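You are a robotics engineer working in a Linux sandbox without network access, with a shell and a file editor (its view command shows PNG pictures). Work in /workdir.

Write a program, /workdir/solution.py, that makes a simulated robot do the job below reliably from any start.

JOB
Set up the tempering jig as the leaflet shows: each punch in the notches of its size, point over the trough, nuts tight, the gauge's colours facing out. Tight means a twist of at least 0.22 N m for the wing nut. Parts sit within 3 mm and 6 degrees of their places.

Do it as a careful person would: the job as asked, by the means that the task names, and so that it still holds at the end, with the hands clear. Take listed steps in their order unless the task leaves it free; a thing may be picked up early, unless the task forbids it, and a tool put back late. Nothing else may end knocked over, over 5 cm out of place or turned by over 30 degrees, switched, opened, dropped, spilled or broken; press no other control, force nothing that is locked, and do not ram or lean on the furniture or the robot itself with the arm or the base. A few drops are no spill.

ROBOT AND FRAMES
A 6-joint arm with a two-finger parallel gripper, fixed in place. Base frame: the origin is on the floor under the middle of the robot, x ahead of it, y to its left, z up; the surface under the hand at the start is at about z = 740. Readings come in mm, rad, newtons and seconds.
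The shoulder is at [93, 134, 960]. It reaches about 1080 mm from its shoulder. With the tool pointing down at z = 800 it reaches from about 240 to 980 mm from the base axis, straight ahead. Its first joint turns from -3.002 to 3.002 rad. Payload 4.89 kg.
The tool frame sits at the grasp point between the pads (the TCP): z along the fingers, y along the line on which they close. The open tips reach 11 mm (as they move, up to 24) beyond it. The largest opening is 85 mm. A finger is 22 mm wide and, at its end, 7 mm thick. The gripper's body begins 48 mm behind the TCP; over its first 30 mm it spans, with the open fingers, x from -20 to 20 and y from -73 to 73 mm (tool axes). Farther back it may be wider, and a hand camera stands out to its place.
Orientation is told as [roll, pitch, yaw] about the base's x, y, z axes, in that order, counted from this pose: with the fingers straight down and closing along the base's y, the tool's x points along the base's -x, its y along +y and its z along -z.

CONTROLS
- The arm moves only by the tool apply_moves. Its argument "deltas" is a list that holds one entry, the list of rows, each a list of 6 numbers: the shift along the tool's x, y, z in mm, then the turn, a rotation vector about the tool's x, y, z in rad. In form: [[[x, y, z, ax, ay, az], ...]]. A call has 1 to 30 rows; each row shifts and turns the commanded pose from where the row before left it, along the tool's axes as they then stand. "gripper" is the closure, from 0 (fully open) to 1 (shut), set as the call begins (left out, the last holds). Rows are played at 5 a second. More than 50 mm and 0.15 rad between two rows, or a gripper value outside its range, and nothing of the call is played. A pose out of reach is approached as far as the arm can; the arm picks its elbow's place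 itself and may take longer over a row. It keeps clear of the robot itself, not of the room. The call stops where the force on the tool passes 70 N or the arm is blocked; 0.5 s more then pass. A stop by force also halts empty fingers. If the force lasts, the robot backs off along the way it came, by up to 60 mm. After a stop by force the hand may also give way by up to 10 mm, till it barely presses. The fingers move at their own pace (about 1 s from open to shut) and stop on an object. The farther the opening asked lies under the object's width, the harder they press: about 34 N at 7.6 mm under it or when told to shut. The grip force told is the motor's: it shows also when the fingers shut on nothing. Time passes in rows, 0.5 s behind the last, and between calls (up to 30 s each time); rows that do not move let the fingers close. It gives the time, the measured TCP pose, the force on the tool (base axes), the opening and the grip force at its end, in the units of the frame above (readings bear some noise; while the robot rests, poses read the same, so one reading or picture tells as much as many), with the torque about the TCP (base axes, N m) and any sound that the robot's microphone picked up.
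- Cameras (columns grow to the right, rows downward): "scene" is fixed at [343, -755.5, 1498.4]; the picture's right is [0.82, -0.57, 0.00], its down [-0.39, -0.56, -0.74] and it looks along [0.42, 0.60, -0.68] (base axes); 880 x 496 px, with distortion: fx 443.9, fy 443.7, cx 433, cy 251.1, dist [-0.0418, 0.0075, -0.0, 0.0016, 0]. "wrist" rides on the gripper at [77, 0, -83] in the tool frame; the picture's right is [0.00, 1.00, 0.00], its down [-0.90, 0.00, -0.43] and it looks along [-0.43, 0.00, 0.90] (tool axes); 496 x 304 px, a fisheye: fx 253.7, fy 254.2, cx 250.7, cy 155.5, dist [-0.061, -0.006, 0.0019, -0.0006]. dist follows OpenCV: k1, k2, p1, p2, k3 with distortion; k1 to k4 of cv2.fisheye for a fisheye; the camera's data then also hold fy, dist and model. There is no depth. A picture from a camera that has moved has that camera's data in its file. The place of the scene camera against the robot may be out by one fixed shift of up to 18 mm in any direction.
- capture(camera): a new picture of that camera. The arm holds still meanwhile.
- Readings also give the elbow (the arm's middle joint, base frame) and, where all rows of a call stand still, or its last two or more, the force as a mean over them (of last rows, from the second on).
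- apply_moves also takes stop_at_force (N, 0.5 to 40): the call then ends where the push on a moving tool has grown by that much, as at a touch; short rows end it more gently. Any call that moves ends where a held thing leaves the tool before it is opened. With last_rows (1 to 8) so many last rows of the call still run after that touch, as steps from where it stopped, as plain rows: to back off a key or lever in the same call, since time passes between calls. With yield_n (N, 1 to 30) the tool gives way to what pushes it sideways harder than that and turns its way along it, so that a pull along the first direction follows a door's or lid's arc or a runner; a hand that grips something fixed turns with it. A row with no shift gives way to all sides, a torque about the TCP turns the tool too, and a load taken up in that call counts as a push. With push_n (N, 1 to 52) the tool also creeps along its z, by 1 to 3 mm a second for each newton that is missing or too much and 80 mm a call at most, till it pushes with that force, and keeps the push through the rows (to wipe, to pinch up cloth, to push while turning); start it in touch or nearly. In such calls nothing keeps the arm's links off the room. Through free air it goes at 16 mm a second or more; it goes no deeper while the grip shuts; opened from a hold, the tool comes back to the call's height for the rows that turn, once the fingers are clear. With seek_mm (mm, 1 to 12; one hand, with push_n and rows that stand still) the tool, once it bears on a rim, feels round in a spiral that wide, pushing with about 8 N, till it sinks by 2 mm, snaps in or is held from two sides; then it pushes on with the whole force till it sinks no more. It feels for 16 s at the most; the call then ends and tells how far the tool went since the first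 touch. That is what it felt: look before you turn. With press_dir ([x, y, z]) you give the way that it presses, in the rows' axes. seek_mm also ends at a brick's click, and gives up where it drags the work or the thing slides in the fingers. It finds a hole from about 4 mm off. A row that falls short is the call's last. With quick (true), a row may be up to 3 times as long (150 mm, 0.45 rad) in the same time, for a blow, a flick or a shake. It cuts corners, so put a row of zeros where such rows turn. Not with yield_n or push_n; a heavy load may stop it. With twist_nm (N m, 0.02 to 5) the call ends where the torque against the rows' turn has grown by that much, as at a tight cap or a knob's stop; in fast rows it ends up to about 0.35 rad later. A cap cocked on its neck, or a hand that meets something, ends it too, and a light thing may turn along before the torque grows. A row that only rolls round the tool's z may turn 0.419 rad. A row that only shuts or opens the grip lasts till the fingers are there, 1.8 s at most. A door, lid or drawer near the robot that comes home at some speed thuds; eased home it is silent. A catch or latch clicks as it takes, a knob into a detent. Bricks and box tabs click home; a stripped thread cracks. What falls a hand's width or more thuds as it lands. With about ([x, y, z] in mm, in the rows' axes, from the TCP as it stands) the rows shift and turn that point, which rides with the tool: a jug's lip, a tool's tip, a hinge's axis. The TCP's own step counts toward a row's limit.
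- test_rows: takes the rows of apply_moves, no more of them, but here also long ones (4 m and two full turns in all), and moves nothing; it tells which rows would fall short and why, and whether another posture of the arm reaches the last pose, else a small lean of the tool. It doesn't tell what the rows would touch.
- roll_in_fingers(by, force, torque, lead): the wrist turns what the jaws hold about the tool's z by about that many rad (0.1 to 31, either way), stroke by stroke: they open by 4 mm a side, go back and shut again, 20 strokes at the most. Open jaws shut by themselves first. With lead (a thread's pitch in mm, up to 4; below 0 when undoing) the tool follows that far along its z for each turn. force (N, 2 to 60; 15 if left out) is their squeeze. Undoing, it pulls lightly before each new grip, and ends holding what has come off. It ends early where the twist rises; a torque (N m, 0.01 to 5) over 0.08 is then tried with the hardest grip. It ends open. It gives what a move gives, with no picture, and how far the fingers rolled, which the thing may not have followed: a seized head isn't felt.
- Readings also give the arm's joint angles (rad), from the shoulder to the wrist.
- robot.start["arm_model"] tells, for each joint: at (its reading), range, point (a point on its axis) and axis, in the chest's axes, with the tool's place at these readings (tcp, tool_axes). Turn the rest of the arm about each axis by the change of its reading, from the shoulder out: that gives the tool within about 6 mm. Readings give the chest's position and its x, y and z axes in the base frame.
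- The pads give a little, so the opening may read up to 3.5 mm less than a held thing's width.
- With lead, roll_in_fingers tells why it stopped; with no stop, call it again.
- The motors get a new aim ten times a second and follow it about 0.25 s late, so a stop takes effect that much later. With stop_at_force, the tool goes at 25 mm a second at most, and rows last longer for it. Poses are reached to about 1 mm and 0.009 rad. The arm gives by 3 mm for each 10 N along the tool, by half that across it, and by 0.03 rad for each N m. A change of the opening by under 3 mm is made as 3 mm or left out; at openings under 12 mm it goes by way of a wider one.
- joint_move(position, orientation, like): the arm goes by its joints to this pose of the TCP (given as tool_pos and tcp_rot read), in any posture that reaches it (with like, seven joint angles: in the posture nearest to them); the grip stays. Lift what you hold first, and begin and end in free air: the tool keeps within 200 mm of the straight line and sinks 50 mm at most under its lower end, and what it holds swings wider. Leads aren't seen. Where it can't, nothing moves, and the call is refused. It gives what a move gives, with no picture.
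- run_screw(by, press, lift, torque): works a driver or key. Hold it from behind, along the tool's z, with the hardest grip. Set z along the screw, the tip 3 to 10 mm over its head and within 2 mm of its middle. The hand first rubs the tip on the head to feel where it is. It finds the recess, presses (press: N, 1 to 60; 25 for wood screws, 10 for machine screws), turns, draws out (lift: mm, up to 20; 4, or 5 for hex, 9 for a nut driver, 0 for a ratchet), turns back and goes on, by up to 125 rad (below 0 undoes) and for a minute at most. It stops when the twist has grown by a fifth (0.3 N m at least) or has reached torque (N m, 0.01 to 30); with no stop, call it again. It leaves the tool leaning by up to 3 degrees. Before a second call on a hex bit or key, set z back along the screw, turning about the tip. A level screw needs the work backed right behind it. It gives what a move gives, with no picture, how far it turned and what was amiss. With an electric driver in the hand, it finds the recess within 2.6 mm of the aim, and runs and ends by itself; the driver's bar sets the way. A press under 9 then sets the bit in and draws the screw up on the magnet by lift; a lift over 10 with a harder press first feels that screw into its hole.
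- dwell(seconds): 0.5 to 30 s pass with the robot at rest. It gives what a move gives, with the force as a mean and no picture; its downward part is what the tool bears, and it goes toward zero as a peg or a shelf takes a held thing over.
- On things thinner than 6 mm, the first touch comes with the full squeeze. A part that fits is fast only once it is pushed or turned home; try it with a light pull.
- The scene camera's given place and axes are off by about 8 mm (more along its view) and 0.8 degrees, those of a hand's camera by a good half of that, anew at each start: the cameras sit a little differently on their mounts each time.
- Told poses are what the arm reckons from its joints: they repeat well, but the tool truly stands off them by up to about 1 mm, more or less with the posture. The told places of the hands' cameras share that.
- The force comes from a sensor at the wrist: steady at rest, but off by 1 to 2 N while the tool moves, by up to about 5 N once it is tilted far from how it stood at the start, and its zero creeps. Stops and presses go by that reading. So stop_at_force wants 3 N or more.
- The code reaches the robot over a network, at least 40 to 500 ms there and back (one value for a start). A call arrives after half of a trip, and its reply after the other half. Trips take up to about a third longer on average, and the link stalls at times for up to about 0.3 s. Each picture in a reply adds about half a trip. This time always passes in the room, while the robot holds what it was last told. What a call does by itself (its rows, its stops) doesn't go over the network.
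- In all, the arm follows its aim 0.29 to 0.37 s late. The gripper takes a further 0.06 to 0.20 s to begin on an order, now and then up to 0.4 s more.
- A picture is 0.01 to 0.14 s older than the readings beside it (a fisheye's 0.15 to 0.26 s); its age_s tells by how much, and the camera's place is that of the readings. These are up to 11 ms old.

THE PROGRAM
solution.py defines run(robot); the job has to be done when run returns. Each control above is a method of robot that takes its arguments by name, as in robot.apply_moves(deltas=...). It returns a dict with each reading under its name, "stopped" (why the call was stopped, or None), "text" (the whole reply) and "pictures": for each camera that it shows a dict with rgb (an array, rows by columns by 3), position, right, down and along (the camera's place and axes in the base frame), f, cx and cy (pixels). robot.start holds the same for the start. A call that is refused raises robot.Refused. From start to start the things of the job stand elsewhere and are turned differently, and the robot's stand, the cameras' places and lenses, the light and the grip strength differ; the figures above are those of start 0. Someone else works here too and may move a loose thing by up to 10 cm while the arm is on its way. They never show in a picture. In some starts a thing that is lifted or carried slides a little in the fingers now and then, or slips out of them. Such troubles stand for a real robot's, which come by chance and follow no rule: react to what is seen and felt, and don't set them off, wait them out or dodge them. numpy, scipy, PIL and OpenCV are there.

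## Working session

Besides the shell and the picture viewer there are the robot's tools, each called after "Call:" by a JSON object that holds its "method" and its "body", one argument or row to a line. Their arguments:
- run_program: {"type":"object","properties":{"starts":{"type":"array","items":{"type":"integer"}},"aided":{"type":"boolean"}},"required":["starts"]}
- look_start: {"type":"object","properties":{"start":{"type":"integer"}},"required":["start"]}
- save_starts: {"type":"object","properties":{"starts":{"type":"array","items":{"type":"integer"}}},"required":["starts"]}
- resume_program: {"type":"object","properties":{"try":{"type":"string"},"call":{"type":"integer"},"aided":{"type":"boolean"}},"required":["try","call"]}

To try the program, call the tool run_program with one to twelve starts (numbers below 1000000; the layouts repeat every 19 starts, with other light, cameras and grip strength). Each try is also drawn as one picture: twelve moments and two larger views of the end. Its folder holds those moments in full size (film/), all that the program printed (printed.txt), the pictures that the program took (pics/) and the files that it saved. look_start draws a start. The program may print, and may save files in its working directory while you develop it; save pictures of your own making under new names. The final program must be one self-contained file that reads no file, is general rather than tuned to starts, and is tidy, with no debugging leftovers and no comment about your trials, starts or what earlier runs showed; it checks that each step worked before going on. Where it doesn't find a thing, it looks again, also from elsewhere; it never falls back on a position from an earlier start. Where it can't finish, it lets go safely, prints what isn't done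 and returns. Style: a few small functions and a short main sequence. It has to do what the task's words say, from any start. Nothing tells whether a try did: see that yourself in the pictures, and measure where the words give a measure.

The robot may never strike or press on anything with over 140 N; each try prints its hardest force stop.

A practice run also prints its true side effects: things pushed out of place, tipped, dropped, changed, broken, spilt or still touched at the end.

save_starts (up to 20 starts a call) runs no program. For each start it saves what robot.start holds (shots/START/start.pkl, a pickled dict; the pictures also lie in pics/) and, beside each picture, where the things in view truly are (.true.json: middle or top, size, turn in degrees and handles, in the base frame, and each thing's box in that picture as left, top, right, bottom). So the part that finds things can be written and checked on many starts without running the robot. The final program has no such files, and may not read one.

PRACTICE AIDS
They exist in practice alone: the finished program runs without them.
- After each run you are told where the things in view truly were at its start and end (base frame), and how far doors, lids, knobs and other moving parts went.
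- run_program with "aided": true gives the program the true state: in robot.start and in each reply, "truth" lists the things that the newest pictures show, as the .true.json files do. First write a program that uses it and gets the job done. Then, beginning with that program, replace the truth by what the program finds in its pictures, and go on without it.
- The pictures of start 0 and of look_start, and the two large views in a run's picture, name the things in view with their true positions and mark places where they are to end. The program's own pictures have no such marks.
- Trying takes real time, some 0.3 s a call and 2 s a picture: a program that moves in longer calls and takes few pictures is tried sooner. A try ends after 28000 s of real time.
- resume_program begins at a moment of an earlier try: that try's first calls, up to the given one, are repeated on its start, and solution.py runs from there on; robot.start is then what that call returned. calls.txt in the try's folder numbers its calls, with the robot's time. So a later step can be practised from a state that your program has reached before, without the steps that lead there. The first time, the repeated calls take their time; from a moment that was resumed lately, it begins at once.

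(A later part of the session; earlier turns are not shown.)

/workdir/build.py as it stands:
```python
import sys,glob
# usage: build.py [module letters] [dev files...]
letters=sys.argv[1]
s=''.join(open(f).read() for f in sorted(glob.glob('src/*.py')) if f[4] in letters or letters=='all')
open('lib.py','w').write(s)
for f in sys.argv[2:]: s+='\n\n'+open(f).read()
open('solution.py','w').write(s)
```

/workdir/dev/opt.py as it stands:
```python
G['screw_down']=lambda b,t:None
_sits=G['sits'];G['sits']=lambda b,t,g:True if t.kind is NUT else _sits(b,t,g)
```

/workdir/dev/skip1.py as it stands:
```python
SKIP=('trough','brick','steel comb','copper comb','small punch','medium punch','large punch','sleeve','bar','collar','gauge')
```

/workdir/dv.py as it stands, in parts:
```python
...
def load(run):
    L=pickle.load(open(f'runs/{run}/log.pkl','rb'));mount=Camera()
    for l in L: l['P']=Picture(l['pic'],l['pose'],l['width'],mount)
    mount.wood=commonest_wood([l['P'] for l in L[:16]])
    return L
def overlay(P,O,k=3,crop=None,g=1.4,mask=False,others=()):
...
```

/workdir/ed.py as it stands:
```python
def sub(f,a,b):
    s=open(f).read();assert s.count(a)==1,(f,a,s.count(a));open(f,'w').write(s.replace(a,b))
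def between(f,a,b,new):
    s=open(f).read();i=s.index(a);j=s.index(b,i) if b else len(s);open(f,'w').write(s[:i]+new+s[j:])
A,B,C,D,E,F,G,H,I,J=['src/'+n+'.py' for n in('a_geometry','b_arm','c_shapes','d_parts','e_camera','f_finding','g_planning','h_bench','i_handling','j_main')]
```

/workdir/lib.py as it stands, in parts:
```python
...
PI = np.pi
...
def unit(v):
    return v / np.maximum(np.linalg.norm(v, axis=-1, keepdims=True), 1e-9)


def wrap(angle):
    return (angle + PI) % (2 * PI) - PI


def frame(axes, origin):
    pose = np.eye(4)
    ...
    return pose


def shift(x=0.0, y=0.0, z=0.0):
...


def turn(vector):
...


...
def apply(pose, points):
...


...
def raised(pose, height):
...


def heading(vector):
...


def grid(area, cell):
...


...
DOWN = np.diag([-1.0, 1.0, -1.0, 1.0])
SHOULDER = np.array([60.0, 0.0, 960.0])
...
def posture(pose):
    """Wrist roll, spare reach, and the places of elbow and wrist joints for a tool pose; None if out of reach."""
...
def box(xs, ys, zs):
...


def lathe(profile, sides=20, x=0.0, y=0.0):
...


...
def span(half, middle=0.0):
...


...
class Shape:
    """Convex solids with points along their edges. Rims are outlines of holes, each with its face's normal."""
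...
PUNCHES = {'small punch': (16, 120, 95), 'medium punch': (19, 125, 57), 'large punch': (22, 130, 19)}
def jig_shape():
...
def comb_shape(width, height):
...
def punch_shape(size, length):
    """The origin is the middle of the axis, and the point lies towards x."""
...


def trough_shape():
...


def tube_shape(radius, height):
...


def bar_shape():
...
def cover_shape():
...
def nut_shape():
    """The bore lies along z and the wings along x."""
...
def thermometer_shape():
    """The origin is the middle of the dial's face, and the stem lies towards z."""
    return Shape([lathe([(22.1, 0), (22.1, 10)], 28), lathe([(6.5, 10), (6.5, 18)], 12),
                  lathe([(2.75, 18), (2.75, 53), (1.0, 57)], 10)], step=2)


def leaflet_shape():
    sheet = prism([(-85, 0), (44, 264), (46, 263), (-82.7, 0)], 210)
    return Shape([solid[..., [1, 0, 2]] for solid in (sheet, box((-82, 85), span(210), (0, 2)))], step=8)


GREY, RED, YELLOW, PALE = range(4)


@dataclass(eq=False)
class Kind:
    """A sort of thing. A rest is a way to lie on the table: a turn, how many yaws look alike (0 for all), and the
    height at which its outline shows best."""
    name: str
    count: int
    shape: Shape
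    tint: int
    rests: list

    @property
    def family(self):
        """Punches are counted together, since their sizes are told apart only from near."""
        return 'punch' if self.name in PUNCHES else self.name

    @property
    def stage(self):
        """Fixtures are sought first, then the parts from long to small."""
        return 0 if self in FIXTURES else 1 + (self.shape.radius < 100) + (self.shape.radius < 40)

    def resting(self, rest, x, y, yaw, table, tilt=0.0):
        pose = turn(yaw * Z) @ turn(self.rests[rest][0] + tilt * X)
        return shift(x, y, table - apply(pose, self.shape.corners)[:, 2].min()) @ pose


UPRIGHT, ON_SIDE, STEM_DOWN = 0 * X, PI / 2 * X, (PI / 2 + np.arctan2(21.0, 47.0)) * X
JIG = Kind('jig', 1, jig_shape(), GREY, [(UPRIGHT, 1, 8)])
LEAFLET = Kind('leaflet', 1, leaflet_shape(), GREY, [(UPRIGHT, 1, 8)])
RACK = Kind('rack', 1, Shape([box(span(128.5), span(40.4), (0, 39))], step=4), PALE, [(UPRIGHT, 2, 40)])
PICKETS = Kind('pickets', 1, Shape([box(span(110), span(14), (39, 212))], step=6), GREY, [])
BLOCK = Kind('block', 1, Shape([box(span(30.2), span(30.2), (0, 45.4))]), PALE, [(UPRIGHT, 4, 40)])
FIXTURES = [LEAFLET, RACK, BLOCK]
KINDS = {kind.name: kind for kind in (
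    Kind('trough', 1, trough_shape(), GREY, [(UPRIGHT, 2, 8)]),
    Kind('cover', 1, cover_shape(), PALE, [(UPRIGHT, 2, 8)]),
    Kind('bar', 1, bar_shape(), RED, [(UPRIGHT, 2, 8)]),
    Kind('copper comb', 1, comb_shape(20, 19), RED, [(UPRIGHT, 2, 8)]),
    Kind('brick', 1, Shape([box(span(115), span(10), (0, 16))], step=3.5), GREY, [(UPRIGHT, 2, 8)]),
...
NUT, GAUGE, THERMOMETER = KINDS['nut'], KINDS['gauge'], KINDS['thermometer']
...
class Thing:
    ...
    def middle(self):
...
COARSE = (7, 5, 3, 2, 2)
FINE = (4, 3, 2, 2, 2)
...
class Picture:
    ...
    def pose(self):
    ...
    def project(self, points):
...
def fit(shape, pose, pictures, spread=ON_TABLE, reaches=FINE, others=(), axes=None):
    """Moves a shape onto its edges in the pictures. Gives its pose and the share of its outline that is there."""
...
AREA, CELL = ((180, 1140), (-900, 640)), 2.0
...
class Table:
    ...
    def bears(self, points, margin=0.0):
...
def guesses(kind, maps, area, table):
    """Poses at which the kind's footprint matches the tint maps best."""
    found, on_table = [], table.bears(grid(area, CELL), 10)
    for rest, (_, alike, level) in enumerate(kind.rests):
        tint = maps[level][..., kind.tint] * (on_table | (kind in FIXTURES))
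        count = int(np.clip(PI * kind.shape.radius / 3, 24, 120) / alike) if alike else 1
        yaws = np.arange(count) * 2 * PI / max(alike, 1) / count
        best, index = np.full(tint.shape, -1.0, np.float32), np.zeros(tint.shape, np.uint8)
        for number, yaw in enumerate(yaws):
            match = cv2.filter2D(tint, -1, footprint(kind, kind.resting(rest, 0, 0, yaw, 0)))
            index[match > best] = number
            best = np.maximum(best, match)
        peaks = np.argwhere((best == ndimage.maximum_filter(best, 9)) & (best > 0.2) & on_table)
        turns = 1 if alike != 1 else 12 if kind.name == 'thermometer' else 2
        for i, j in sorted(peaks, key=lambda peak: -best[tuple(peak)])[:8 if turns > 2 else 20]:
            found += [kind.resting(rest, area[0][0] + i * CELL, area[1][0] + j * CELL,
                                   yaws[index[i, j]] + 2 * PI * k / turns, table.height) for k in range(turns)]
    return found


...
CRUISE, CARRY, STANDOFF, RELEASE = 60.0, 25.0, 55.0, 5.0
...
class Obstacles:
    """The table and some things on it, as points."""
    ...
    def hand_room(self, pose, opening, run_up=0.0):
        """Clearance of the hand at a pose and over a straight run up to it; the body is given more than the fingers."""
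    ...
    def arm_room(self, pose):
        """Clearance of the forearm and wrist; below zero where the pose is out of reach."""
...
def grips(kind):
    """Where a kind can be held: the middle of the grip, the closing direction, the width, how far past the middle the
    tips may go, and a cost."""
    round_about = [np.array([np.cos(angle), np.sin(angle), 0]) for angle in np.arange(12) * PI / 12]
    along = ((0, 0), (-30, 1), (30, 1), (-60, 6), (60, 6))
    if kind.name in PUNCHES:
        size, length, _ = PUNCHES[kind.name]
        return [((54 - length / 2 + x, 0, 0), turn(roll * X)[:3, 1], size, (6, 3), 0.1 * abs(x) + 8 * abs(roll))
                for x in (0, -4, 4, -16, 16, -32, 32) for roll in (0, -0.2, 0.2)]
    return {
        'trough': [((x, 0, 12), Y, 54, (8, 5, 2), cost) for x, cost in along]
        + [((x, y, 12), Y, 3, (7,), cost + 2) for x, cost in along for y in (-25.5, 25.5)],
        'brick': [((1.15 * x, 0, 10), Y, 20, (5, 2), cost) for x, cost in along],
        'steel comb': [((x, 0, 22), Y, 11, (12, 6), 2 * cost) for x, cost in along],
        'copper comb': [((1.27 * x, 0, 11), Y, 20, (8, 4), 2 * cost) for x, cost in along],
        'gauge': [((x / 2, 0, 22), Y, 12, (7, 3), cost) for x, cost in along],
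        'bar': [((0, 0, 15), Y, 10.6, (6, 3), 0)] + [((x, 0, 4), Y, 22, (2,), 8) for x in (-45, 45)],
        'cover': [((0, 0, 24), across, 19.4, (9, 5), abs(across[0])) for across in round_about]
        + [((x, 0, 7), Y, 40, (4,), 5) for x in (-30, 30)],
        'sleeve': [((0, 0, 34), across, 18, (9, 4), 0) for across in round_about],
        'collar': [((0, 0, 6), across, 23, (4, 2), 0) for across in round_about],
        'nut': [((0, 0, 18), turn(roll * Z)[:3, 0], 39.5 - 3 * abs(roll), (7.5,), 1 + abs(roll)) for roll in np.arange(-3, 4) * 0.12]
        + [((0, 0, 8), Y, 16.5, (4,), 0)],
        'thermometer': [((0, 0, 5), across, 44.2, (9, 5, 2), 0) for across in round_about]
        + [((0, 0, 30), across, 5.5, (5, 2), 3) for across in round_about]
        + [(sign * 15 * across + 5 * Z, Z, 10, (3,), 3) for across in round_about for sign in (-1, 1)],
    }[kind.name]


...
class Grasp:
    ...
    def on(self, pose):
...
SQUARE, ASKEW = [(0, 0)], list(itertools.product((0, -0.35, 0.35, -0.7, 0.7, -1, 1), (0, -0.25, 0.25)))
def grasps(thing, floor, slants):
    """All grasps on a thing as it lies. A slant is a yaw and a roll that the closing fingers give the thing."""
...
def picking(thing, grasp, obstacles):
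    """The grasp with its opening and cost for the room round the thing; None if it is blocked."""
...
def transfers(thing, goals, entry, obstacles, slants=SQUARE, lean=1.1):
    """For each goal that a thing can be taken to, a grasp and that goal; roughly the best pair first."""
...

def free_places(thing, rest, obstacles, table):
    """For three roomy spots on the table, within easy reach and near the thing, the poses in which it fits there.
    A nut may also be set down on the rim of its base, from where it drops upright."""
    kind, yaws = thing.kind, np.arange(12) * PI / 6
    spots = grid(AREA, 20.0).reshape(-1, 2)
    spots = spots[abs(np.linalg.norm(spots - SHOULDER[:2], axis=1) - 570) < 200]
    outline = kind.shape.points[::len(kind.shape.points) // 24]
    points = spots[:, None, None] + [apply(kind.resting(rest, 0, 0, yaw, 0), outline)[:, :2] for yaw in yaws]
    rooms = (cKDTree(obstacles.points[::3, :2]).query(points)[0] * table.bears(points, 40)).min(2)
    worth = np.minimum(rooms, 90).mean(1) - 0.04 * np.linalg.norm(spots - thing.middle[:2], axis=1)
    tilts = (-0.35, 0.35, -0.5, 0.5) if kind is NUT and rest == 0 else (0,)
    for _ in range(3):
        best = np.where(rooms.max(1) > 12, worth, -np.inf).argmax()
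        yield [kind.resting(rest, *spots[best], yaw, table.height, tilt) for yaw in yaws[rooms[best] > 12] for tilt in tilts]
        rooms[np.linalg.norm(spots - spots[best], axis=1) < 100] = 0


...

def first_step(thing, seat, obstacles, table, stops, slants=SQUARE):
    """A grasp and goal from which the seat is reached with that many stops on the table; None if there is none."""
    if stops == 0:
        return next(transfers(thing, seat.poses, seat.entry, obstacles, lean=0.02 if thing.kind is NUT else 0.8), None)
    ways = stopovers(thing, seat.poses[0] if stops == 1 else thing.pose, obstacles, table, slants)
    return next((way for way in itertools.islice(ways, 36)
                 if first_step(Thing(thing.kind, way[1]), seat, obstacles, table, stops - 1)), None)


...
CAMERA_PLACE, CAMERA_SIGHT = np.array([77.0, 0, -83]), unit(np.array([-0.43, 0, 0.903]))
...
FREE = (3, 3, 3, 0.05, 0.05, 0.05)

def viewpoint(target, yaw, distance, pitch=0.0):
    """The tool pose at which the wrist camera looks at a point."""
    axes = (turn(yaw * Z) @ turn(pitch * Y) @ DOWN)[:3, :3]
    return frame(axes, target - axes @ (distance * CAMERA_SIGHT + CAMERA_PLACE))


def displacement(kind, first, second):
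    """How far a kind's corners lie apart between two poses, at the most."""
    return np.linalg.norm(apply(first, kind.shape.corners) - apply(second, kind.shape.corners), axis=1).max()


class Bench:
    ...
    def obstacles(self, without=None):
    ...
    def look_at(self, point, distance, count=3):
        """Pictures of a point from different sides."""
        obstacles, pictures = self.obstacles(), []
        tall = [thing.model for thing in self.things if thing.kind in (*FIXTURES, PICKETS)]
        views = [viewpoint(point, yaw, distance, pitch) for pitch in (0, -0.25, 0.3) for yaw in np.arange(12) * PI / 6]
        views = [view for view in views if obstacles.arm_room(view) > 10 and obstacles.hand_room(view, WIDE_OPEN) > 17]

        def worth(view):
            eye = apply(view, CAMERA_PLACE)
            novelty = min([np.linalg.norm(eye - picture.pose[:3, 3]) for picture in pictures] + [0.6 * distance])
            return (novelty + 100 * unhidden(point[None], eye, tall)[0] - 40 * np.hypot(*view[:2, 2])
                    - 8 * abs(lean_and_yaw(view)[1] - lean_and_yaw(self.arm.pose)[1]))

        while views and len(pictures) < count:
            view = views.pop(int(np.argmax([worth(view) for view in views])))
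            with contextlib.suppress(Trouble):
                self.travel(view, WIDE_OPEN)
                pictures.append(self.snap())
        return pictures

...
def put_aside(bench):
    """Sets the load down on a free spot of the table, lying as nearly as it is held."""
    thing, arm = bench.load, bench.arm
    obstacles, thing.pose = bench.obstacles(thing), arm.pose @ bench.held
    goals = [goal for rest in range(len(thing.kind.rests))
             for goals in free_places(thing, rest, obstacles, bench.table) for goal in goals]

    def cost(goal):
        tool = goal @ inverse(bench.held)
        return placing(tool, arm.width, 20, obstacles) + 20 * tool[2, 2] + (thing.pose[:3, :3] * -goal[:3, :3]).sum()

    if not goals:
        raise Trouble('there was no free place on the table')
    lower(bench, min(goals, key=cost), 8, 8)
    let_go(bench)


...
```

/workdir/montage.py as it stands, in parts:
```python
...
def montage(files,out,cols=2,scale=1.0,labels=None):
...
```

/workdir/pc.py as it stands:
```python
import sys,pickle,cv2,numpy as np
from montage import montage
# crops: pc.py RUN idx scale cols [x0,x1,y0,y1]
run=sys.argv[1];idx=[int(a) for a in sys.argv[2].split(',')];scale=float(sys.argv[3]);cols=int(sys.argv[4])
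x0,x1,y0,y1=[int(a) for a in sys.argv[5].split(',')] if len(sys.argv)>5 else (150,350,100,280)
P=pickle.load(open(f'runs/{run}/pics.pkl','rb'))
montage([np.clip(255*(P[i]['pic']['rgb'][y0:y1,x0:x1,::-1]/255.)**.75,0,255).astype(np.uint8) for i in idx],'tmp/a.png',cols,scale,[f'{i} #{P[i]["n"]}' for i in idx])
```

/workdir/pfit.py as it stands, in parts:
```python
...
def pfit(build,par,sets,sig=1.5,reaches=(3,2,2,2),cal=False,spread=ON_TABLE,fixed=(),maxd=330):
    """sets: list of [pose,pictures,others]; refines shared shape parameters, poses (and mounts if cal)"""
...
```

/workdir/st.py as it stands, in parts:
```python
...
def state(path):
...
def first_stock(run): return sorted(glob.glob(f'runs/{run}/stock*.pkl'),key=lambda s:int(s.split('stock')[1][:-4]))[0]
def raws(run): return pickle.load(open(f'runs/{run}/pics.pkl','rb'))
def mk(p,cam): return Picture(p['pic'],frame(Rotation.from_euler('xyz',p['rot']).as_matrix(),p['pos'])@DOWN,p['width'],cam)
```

```bash
cd /workdir; export OMP_NUM_THREADS=1 OPENBLAS_NUM_THREADS=1; grep -n -A12 "sits True" runs/019_start5/log.txt | head -16 | cut -c1-250; cat > t18.py <<'EOF'
from st import *
K={k.name:k for k in [JIG,PICKETS,*FIXTURES,*KINDS.values()]}
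for s in range(19):
    d=pickle.load(open(f'tmp/old/found{s}.pkl','rb'))
    F=[Thing(K[n],p,m) for n,p,m in d['things']]
    for t in F:
        if t.kind in (NUT,THERMOMETER):
            r=t.middle[:2]-SHOULDER[:2]
            if np.linalg.norm(r)>880 or t.kind is THERMOMETER:
                print(s,t.kind.name,t.middle.round(),'r',round(np.linalg.norm(r)),'tilt',round(np.degrees(np.arccos(t.pose[2,2]))),'bore vs radial',round(np.degrees(wrap(heading(t.pose[:3,2])-heading(r)))),round(t.merit,2),[(o.kind.name,(o.middle-t.middle)[:2].round().tolist()) for o in F if o.kind in (BLOCK,RACK) and np.linalg.norm(o.middle-t.middle)<o.kind.shape.radius+80])
EOF
python t18.py
```

```text
248:[471]   sits True [-0.6 -0.5  0.7 -0.2  5.  -1.8] 0.76
249-[471] STATE s3 call 200
250-[474] #201 t429 apply {'gripper': 0.0, 'rows': 20, 'sum': [342.93, 485.5, -61.17, 0.0, 0.15, 0.0]} -> p[411.5, 330.3, 1016.5] r[-0.004, 0.15, -0.003] F[-0.2, -0.7, 0.3] M[0.1, -0.07, -0.02] w85.2 g0.1  {'mean force': [-0.74, -0.01, 0.33]}
251-[475] #202 t431 apply {'gripper': 0.0, 'rows': 3, 'sum': [0.31, -0.07, 0.43, -0.0, -0.0, -0.0]} -> p[411.6, 330.3, 1016.5] r[-0.004, 0.15, -0.003] F[-0.2, -0.7, 0.3] M[0.1, -0.06, -0.02] w85.2 g0.0  {'mean force': [-0.4, -0.68, 0.32]}
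252-[476] #203 capture 77
253-[477] #204 t433 apply {'gripper': 0.0, 'rows': 8, 'sum': [0.23, -260.07, 0.57, -0.0, -0.0, -0.0]} -> p[410.5, 70.8, 1014.7] r[0.002, 0.15, -0.003] F[-0.9, 1.0, 0.3] M[-0.16, -0.13, 0.01] w85.2 g0.0  {'mean force': [-1.06, 0.2, 0.0]}
254-[478] #205 capture 78
255-[479] #206 t436 apply {'gripper': 0.0, 'rows': 8, 'sum': [0.02, -260.2, -0.15, 0.0, 0.0, -0.0]} -> p[409.4, -189.8, 1014.1] r[0.002, 0.15, -0.003] F[-0.6, 0.9, -0.5] M[-0.1, -0.1, 0.03] w85.2 g0.0  {'mean force': [-0.81, 0.0, -0.31]}
256-[480] #207 capture 79
257-[481] #208 t438 apply {'gripper': 0.0, 'rows': 8, 'sum': [-0.23, -260.05, -0.34, 0.0, 0.0, -0.0]} -> p[409.7, -449.2, 1014.2] r[0.002, 0.15, -0.003] F[-0.6, 0.2, 0.3] M[-0.01, -0.11, 0.0] w85.2 g0.0  {'mean force': [-0.89, -0.32, 0.39]}
258-[482] #209 capture 80
259-[483] #210 t441 apply {'gripper': 0.0, 'rows': 8, 'sum': [-0.15, -250.2, -0.3, 0.0, 0.0, -0.0]} -> p[410.2, -699.7, 1014.2] r[0.002, 0.15, -0.003] F[-1.2, 0.6, -0.7] M[-0.09, -0.17, 0.01] w85.2 g0.1  {'mean force': [-1.06, -0.07, 0.12]}
260-[483] #211 capture 81
--
391:[744]   sits True [-1.5 -0.1 -0.4 -4.  -6.4 -1. ] 0.68
392-[744] STATE s4 call 318
0 thermometer [ 487. -448.  769.] r 619 tilt 2 bore vs radial -126 0.68 []
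0 nut [ 930. -444.  748.] r 977 tilt 90 bore vs radial -26 0.65 []
1 nut [ 817. -619.  748.] r 978 tilt 90 bore vs radial 59 0.65 [('block', [-18.0, 124.0]), ('rack', [-108.0, -69.0])]
1 thermometer [ 895. -537.  755.] r 993 tilt 115 bore vs radial -110 0.57 [('block', [-96.0, 41.0])]
2 thermometer [ 850. -376.  754.] r 875 tilt 114 bore vs radial -91 0.69 []
3 thermometer [ 809. -391.  773.] r 845 tilt 13 bore vs radial -77 0.65 [('block', [-8.0, -104.0])]
4 thermometer [ 661. -590.  763.] r 842 tilt 89 bore vs radial -114 0.55 [('block', [88.0, -6.0]), ('rack', [-2.0, -199.0])]
5 nut [ 793. -535.  748.] r 907 tilt 91 bore vs radial -157 0.64 [('block', [90.0, 21.0])]
5 thermometer [ 838. -636.  769.] r 1005 tilt 2 bore vs radial 151 0.63 [('rack', [-127.0, -102.0])]
6 thermometer [ 679. -343.  727.] r 708 tilt 164 bore vs radial 78 0.72 []
7 nut [ 845. -641.  749.] r 1014 tilt 90 bore vs radial -161 0.72 [('rack', [-185.0, -98.0])]
7 thermometer [ 828. -521.  752.] r 929 tilt 115 bore vs radial 26 0.46 [('block', [-79.0, -24.0])]
8 thermometer [ 817. -518.  763.] r 917 tilt 88 bore vs radial -80 0.52 [('block', [-118.0, -28.0])]
9 thermometer [ 628. -553.  754.] r 793 tilt 116 bore vs radial -110 0.64 [('block', [73.0, -43.0])]
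10 thermometer [ 961. -463.  771.] r 1013 tilt 3 bore vs radial 38 0.49 []
11 thermometer [ 664. -505.  756.] r 787 tilt 113 bore vs radial 20 0.64 [('block', [86.0, 10.0]), ('rack', [-4.0, -183.0])]
12 thermometer [1088. -218.  754.] r 1051 tilt 117 bore vs radial 26 0.44 []
13 thermometer [ 652. -499.  754.] r 774 tilt 113 bore vs radial -53 0.75 [('block', [98.0, -46.0])]
13 nut [ 903. -460.  749.] r 961 tilt 90 bore vs radial 105 0.69 []
14 thermometer [ 846. -541.  754.] r 954 tilt 115 bore vs radial -74 0.61 [('block', [-96.0, -4.0])]
15 thermometer [ 496. -494.  753.] r 659 tilt 115 bore vs radial -88 0.61 []
16 nut [ 951. -334.  749.] r 952 tilt 89 bore vs radial -7 0.73 []
16 thermometer [ 673. -356.  763.] r 709 tilt 85 bore vs radial 4 0.63 []
17 thermometer [ 795. -606.  748.] r 952 tilt 118 bore vs radial -23 0.34 [('block', [-46.0, 111.0]), ('rack', [-136.0, -83.0])]
18 nut [ 831. -480.  749.] r 908 tilt 90 bore vs radial -30 0.67 [('block', [-81.0, -15.0])]
18 thermometer [ 863. -586.  754.] r 994 tilt 109 bore vs radial -176 0.52 []
```

View /workdir/runs/019_start5/film.png

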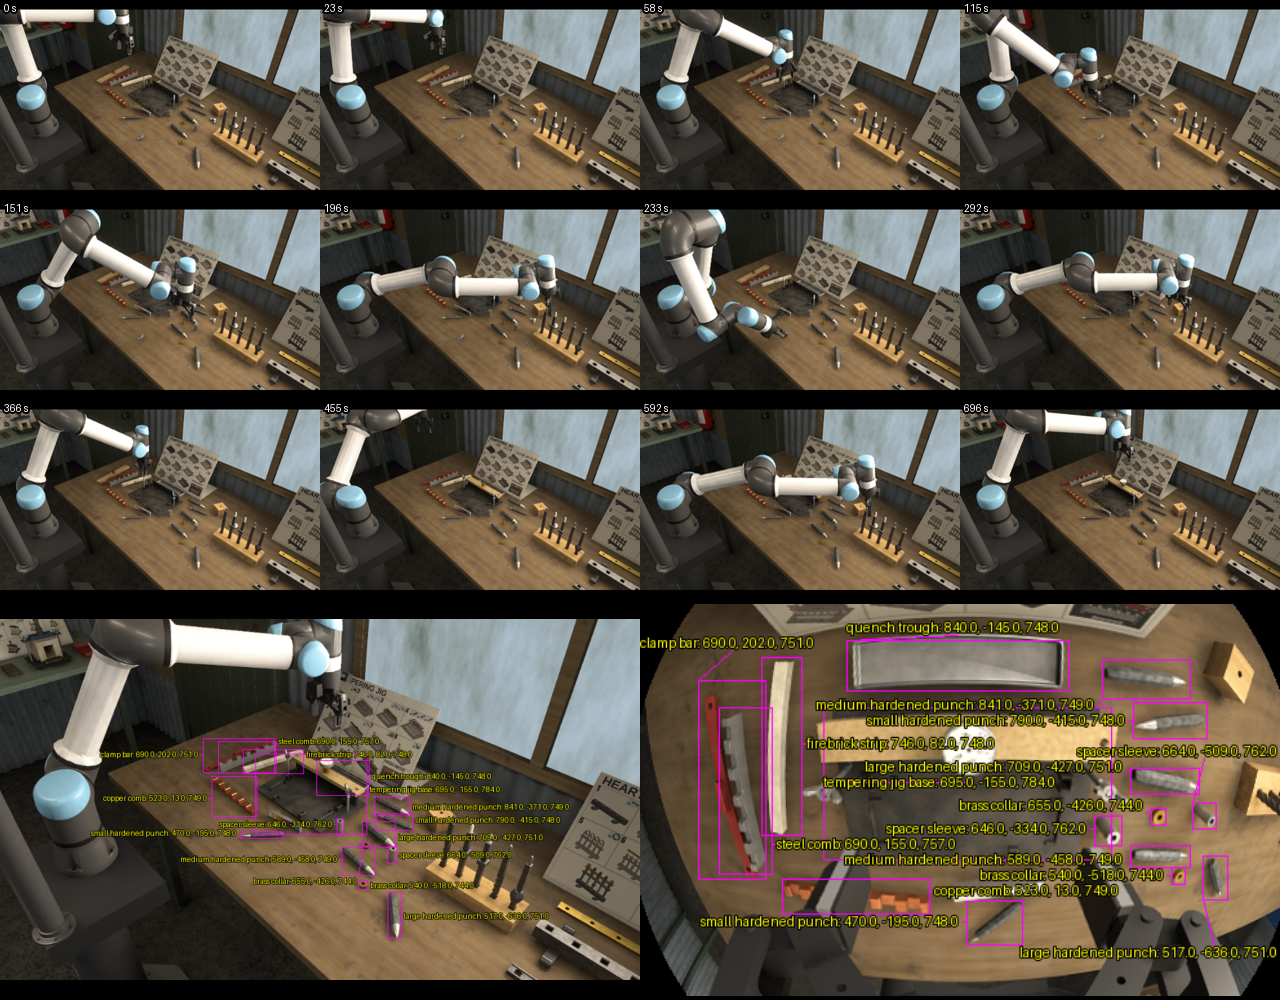

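```bash
cd /workdir; export OMP_NUM_THREADS=1 OPENBLAS_NUM_THREADS=1; cat > t19.py <<'EOF'
from st import *
import collections
F,T,cam=state('runs/019_start5/s3.pkl')
th=[t for t in F if t.kind is THERMOMETER][0];O=Obstacles(F,T)
for dist in (186,194,202):
  views=[(yaw,pitch,viewpoint(th.middle,yaw,dist,pitch)) for pitch in (0,-.25,.3,-.5,.55) for yaw in np.arange(12)*PI/6]
  print(dist,[(round(np.degrees(y)),p,int(O.arm_room(v)),int(O.hand_room(v,85))) for y,p,v in views if posture(v)])
K={k.name:k for k in [JIG,PICKETS,*FIXTURES,*KINDS.values()]}
for s,xy in ((0,(930,-444)),(1,(817,-619)),(7,(845,-641)),(16,(951,-334))):
    d=pickle.load(open(f'tmp/old/found{s}.pkl','rb'));F=[Thing(K[n],p,m) for n,p,m in d['things']];T=d['outline']
    th=min(F,key=lambda t:np.hypot(*(t.middle[:2]-xy)))
    O=Obstacles([f for f in F if f is not th and (f.kind.name not in KINDS or f.kind.name in('cover','gauge','thermometer','nut'))],T)
    for sl in (SQUARE,ASKEW):
        C=collections.Counter()
        for g in grasps(th,O.floor,sl):
            pose=g.on(th.pose)
            if not posture(pose): C['reach']+=1
            elif any(O.arm_room(o)<0 for o in (pose,pose@shift(z=-STANDOFF),raised(pose,40))): C['arm']+=1
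            elif O.hand_room(pose,g.width)<.3: C['hand']+=1
            elif not picking(th,g,O): C['other']+=1
            else: C['ok']+=1
        print(s,T.height,th.middle,dict(C))
EOF
python t19.py
```

```text
186 [(150, 0.3, 18, 6), (0, -0.5, -38, -4), (270, -0.5, 71, 55), (300, -0.5, 53, 18), (330, -0.5, 0, 0), (90, 0.55, 73, 57), (150, 0.55, 0, -3), (180, 0.55, -41, -4)]
194 [(0, -0.5, -33, -4), (270, -0.5, 79, 55), (300, -0.5, 56, 18), (330, -0.5, 2, -4), (90, 0.55, 77, 63), (150, 0.55, 2, -2), (180, 0.55, -33, -4)]
202 [(330, -0.25, 23, 4), (0, -0.5, -28, -4), (270, -0.5, 86, 56), (300, -0.5, 61, 18), (330, -0.5, 6, -4), (90, 0.55, 82, 69), (150, 0.55, 6, -3), (180, 0.55, -25, -4)]
0 740.4504797209365 [ 930.42 -444.19  748.13] {'reach': 2}
0 740.4504797209365 [ 930.42 -444.19  748.13] {'reach': 70}
1 740.5605130849432 [ 816.95 -619.13  748.23] {'reach': 2}
1 740.5605130849432 [ 816.95 -619.13  748.23] {'reach': 42}
7 741.3485995427455 [ 844.99 -641.43  749.05] {'reach': 10}
7 741.3485995427455 [ 844.99 -641.43  749.05] {'reach': 154}
16 740.8426125040485 [ 951.39 -333.58  748.57] {'reach': 2}
16 740.8426125040485 [ 951.39 -333.58  748.57] {'reach': 82, 'ok': 10, 'arm': 2, 'other': 2, 'hand': 2}
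```

```bash
cd /workdir; export OMP_NUM_THREADS=1 OPENBLAS_NUM_THREADS=1; grep -n -B7 "find \['thermometer'\] -> " runs/019_start12/log.txt | grep -E "capture|find" | head; python pc.py 019_start12 23,24,25 3 3 170,330,90,220
```

```text
51-[224] #49 capture 23
53-[228] #51 capture 24
56-[235] #54 capture 25
57:[239] find ['thermometer'] ->  0
99-[316] find ['small punch', 'medium punch', 'large punch', 'thermometer'] -> large punch[741, -328, 752]:0.55 1
101-[322] #92 capture 44
103-[328] #94 capture 45
105-[332] #96 capture 46
106:[333] find ['thermometer'] ->  0
108-[335] #98 capture 47
```

View /workdir/tmp/a.png

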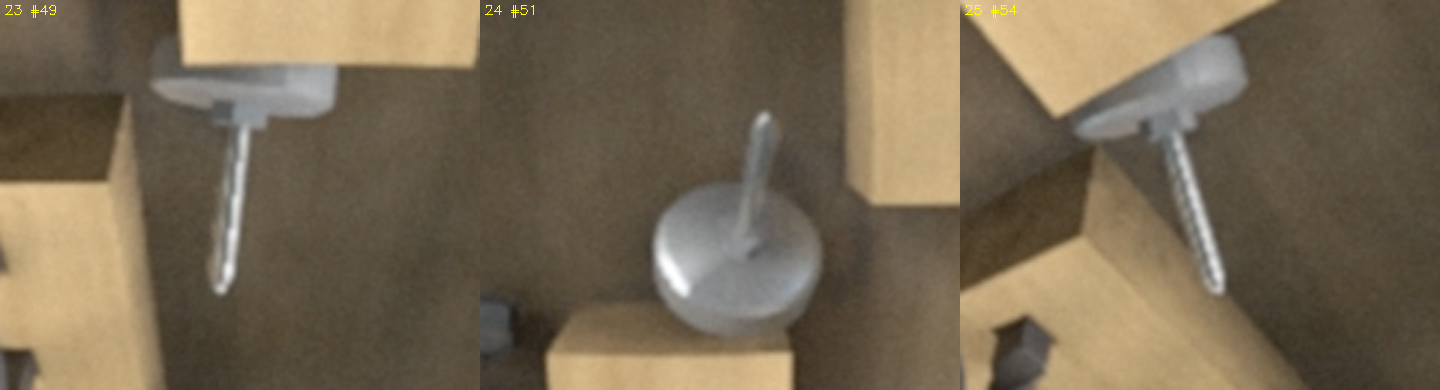

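```bash
cd /workdir; export OMP_NUM_THREADS=1 OPENBLAS_NUM_THREADS=1; cat > t20.py <<'EOF'
from st import *
from pfit import pfit
def build(p):
    return Shape([lathe([(p['r0'],0),(p['r'],p['h0']),(p['r'],p['h']),(p['rc'],p['hc'])],28),lathe([(p['rh'],p['hc']-1),(p['rh'],p['hh'])],12),
       lathe([(2.75,p['hh']),(2.75,p['L']-p['tp']),(1.0,p['L'])],10)],step=2)
par=dict(r0=21,h0=1.5,r=22.1,h=9,rc=8,hc=12,rh=6.5,hh=17,L=57,tp=4)
sets=[];ims=[]
for run,idx,c,tilts in (('019_start12',(23,24,25),(784,-505),(50,70)),('019_start12',(44,45,46),(784,-505),(50,70)),('019_start1',None,(896,-536),(114,)),('019_start7',None,(888,-561),(0,)),('019_start5',None,(465,-389),(90,)),('019_start7',None,(434,-660),(90,))):
    F,T,cam=state(first_stock(run));R=raws(run);A=[mk(p,cam) for p in R]
    if idx is None:
        d=[np.linalg.norm(p.project(np.array([*c,760.]))-p.centre)+(999 if p.opening<80 or np.linalg.norm(p.pose[:3,3]-[*c,760])>230 else 0) for p in A]
        idx=[i for i in range(len(A)) if d[i]<25][-3:]
    P=[A[i] for i in idx];oth=[t.model for t in F if t.kind in(BLOCK,RACK)]
    S=build(par)
    def st(t,yaw,dx,dy):
        pose=turn(yaw*Z)@turn(np.radians(t)*X);m=apply(pose,S.middle)
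        return shift(c[0]+dx-m[0],c[1]+dy-m[1],T.height-apply(pose,S.corners)[:,2].min())@pose
    pose,s=max((fit(S,st(t,y,dx,dy),P,(8,8,5,.2,.2,.3),COARSE+FINE,oth) for t in tilts for y in np.arange(16 if t else 1)*PI/8 for dx in(-6,0,6) for dy in (-8,0,8)),key=lambda f:f[1])
    print(run,idx,apply(pose,S.middle),np.degrees(np.arccos(pose[2,2])),apply(pose,S.corners)[:,2].min()-T.height,s)
    if s>.45:sets.append([pose,P,oth])
par=pfit(build,par,sets,sig=2,reaches=(3,3,2,2,2,2),spread=FREE);S=build(par)
montage([overlay(p,[(S,s[0])],3,(apply(s[0],S.middle),330,300),others=s[2]) for s in sets for p in s[1][:2]],'tmp/a.png',4,1)
EOF
python t20.py
```

```text
019_start12 (23, 24, 25) [ 778.91 -513.59  774.12] 48.28109789254024 -1.4560948403188831 0.44375206471625384
019_start12 (44, 45, 46) [ 780.51 -510.93  776.79] 49.42971469178382 1.3728959184301175 0.5838663486247702
019_start1 [120, 121, 122] [ 896.05 -535.8   753.08] 117.87171777727633 -1.7562295587030121 0.5272332946124526
019_start7 [113, 159] [ 888.17 -561.12  770.1 ] 1.2643866774866472 -0.21107375008364215 0.6535016090925153
019_start5 [116, 117, 118] [ 465.59 -388.64  762.77] 91.83228195421182 0.3199005222688811 0.540083088635423
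019_start7 [164, 165, 166] [ 433.7  -660.    764.38] 88.47033167949459 0.2609135173544246 0.5850973546965309
n 3200 med 0.331 {'r0': 21.64, 'h0': -0.01, 'r': 22.02, 'h': 10.84, 'rc': 8.03, 'hc': 13.65, 'rh': 6.5, 'hh': 17.77, 'L': 57.96, 'tp': 3.61}
```

View /workdir/tmp/a.png

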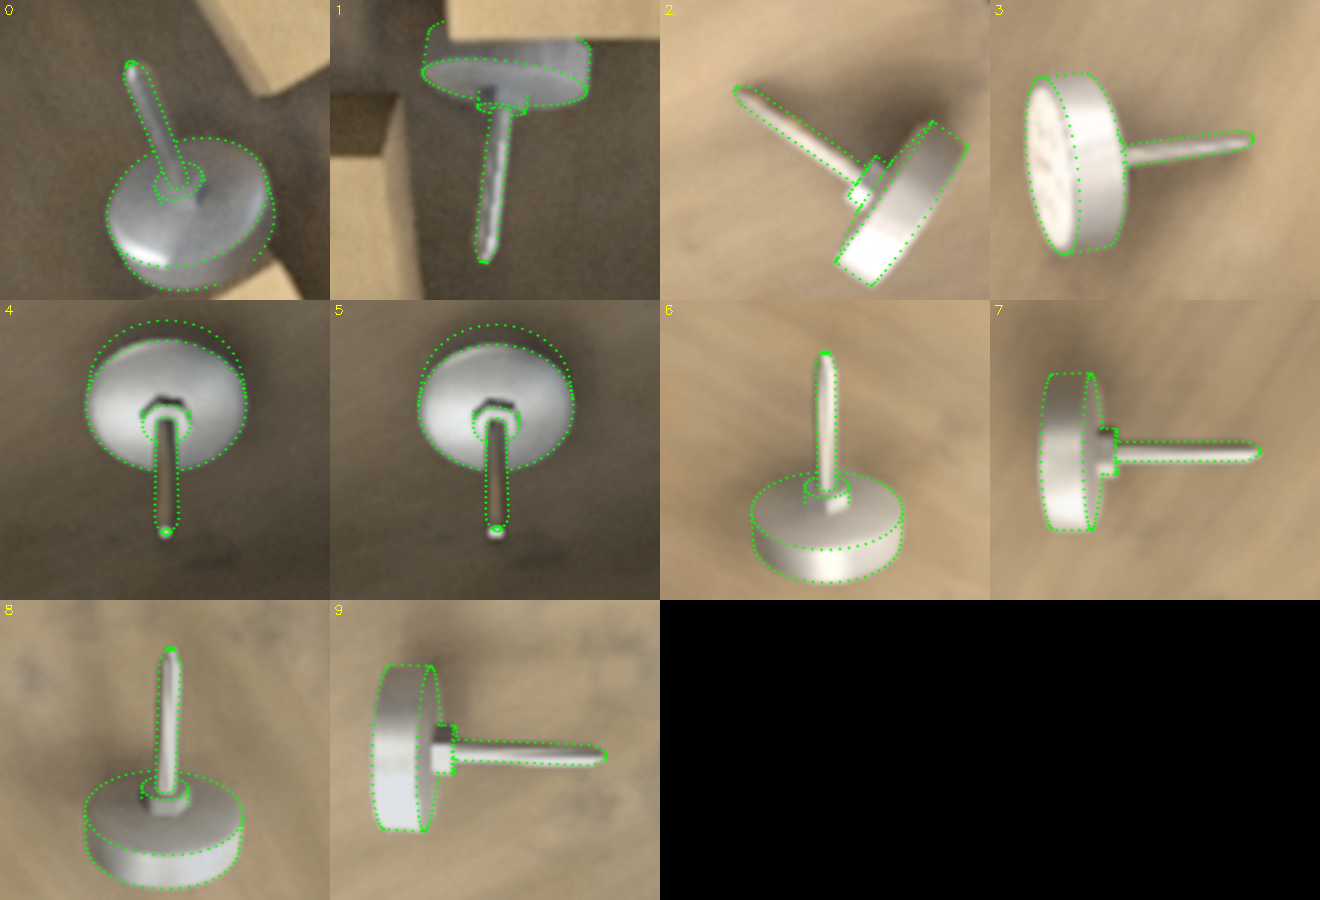

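```bash
cd /workdir; export OMP_NUM_THREADS=1 OPENBLAS_NUM_THREADS=1; python - <<'EOF'
from ed import *
between(D,"    return Shape([lathe([(22.1, 0)","def leaflet_shape",'''    return Shape([lathe([(22, 0), (22, 10.8), (8, 13.5)], 28), lathe([(6.5, 13), (6.5, 17.8)], 12),
                  lathe([(2.75, 17.8), (2.75, 54.3), (1.0, 58)], 10)], step=2)


''')
between(D,"GREY, RED, YELLOW, PALE = range(4)","@dataclass(eq=False)\nclass Thing",'''GREY, RED, YELLOW, PALE = range(4)
UPRIGHT, LEANING, ON_SIDE, STEM_DOWN, UPSIDE_DOWN = (angle * X for angle in (0, 0.85, PI / 2, 2.0, PI))


@dataclass(eq=False)
class Kind:
    """A sort of thing. A rest is a usual way to lie on the table: a turn, how many yaws look alike (0 for all), and
    the height at which its outline shows best. Tumbles are the turns that a fall may add to these. Stops are groups
    of turns in which it can be set down; from a tilted one it drops upright."""
    name: str
    count: int
    shape: Shape
    tint: int
    rests: list
    tumbles: tuple = ()
    stops: tuple = ((UPRIGHT,),)

    @property
    def family(self):
        """Punches are counted together, since their sizes are told apart only from near."""
        return 'punch' if self.name in PUNCHES else self.name

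    @property
    def stage(self):
        """Fixtures are sought first, then the parts from long to small."""
        return 0 if self in FIXTURES else 1 + (self.shape.radius < 100) + (self.shape.radius < 40)

    def resting(self, tip, x, y, yaw, table):
        pose = turn(yaw * Z) @ turn(tip)
        return shift(x, y, table - apply(pose, self.shape.corners)[:, 2].min()) @ pose


JIG = Kind('jig', 1, jig_shape(), GREY, [(UPRIGHT, 1, 8)])
LEAFLET = Kind('leaflet', 1, leaflet_shape(), GREY, [(UPRIGHT, 1, 8)])
RACK = Kind('rack', 1, Shape([box(span(128.5), span(40.4), (0, 39))], step=4), PALE, [(UPRIGHT, 2, 40)])
PICKETS = Kind('pickets', 1, Shape([box(span(110), span(14), (39, 212))], step=6), GREY, [])
BLOCK = Kind('block', 1, Shape([box(span(30.2), span(30.2), (0, 45.4))]), PALE, [(UPRIGHT, 4, 40)])
FIXTURES = [LEAFLET, RACK, BLOCK]
KINDS = {kind.name: kind for kind in (
    Kind('trough', 1, trough_shape(), GREY, [(UPRIGHT, 2, 8)]),
    Kind('cover', 1, cover_shape(), PALE, [(UPRIGHT, 2, 8)]),
    Kind('bar', 1, bar_shape(), RED, [(UPRIGHT, 2, 8)]),
    Kind('copper comb', 1, comb_shape(20, 19), RED, [(UPRIGHT, 2, 8)], (ON_SIDE,)),
    Kind('brick', 1, Shape([box(span(115), span(10), (0, 16))], step=3.5), GREY, [(UPRIGHT, 2, 8)], (ON_SIDE,),
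         ((UPRIGHT,), (0.72 * X,))),
    Kind('steel comb', 1, comb_shape(11, 35), GREY, [(UPRIGHT, 2, 24)], (ON_SIDE,)),
    Kind('gauge', 1, Shape([box(span(60), span(6), (0, 27.5))]), GREY, [(UPRIGHT, 2, 24)], (ON_SIDE,)),
    *(Kind(name, 6, punch_shape(size, length), GREY, [(UPRIGHT, 1, 8)]) for name, (size, length, _) in PUNCHES.items()),
    Kind('thermometer', 1, thermometer_shape(), GREY,
         [(UPRIGHT, 0, 8), (LEANING, 1, 24), (ON_SIDE, 1, 24), (STEM_DOWN, 1, 24)], (),
         ((UPRIGHT,), (ON_SIDE,), (STEM_DOWN,))),
    Kind('nut', 2, nut_shape(), GREY, [(UPRIGHT, 2, 8), (ON_SIDE, 1, 8)], (),
         ((-0.35 * X, 0.35 * X, -0.5 * X, 0.5 * X), (ON_SIDE,))),
    Kind('sleeve', 2, tube_shape(9, 43), GREY, [(UPRIGHT, 0, 40)], (ON_SIDE,)),
    Kind('collar', 2, tube_shape(11.5, 9), YELLOW, [(UPRIGHT, 0, 8)], (ON_SIDE,)))}
NUT, GAUGE, THERMOMETER = KINDS['nut'], KINDS['gauge'], KINDS['thermometer']


''')
sub(F,"for rest, (_, alike, level) in enumerate(kind.rests):","for rest, alike, level in kind.rests:")
sub(G,"39.5 - 3 * abs(roll), (7.5,), 1 + abs(roll))","39.5 - 3 * abs(roll), (7.5, 5.5), 1 + abs(roll))")
between(G,"def free_places","def first_step",'''def free_places(thing, tips, obstacles, table):
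    """For three roomy spots on the table, within easy reach and near the thing, the poses in which it fits there."""
    kind, yaws = thing.kind, np.arange(12) * PI / 6
    spots = grid(AREA, 20.0).reshape(-1, 2)
    spots = spots[abs(np.linalg.norm(spots - SHOULDER[:2], axis=1) - 570) < 200]
    outline = kind.shape.points[::len(kind.shape.points) // 24]
    points = spots[:, None, None] + [apply(kind.resting(tips[0], 0, 0, yaw, 0), outline)[:, :2] for yaw in yaws]
    rooms = (cKDTree(obstacles.points[::3, :2]).query(points)[0] * table.bears(points, 40)).min(2)
    worth = np.minimum(rooms, 90).mean(1) - 0.04 * np.linalg.norm(spots - thing.middle[:2], axis=1)
    for _ in range(3):
        best = np.where(rooms.max(1) > 12, worth, -np.inf).argmax()
        yield [kind.resting(tip, *spots[best], yaw, table.height) for yaw in yaws[rooms[best] > 12] for tip in tips]
        rooms[np.linalg.norm(spots - spots[best], axis=1) < 100] = 0


def stopovers(thing, like, obstacles, table, slants):
    """Pairs of a grasp and a free place on the table, first those in which the thing rests most like in a given pose."""
    if any(picking(thing, grasp, obstacles) for grasp in grasps(thing, obstacles.floor, slants)):
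        for tips in sorted(thing.kind.stops, key=lambda tips: -turn(tips[0])[2, :3] @ like[2, :3]):
            for goals in filter(None, free_places(thing, tips, obstacles, table)):
                yield from transfers(thing, goals, 20, obstacles, slants)


''')
sub(I,'''    goals = [goal for rest in range(len(thing.kind.rests))
             for goals in free_places(thing, rest, obstacles, bench.table) for goal in goals]''','''    goals = [goal for tips in thing.kind.stops + tuple(zip(thing.kind.tumbles))
             for goals in free_places(thing, tips, obstacles, bench.table) for goal in goals]''')
between(H,"def viewpoint","def displacement",'''def viewpoint(target, yaw, distance, pitch=0.0, lean=0.0):
    """The tool pose at which the wrist camera looks at a point; leaning away from the robot, it sees farther."""
    outward = unit((target - SHOULDER) * (1, 1, 0))
    axes = (turn(lean * np.cross(outward, Z)) @ turn(yaw * Z) @ turn(pitch * Y) @ DOWN)[:3, :3]
    return frame(axes, target - axes @ (distance * CAMERA_SIGHT + CAMERA_PLACE))


''')
sub(H,"views = [viewpoint(point, yaw, distance, pitch) for pitch in (0, -0.25, 0.3) for yaw in np.arange(12) * PI / 6]",
"""views = [viewpoint(point, yaw, distance, *slant) for yaw in np.arange(12) * PI / 6
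                 for slant in ((0, 0), (-0.25, 0), (0.3, 0), (0, 0.35), (0, 0.6))]""")
EOF
python build.py all dev/harness.py dev/trace.py dev/opt.py dev/skip1.py; python - <<'EOF'
from lib import *
p=viewpoint(np.array([900,0,740.]),0,200,0,.5);print(p.round(2))
EOF
(python t4.py "range(19)" > tmp/t4.txt 2>&1 &)
```

```text
[[-8.8000e-01  0.0000e+00  4.8000e-01  8.4533e+02]
 [ 0.0000e+00  1.0000e+00  0.0000e+00  0.0000e+00]
 [-4.8000e-01  0.0000e+00 -8.8000e-01  8.2132e+02]
 [ 0.0000e+00  0.0000e+00  0.0000e+00  1.0000e+00]]
```

```bash
cd /workdir; python build.py all dev/harness.py dev/trace.py
```

```text
(no output)
```

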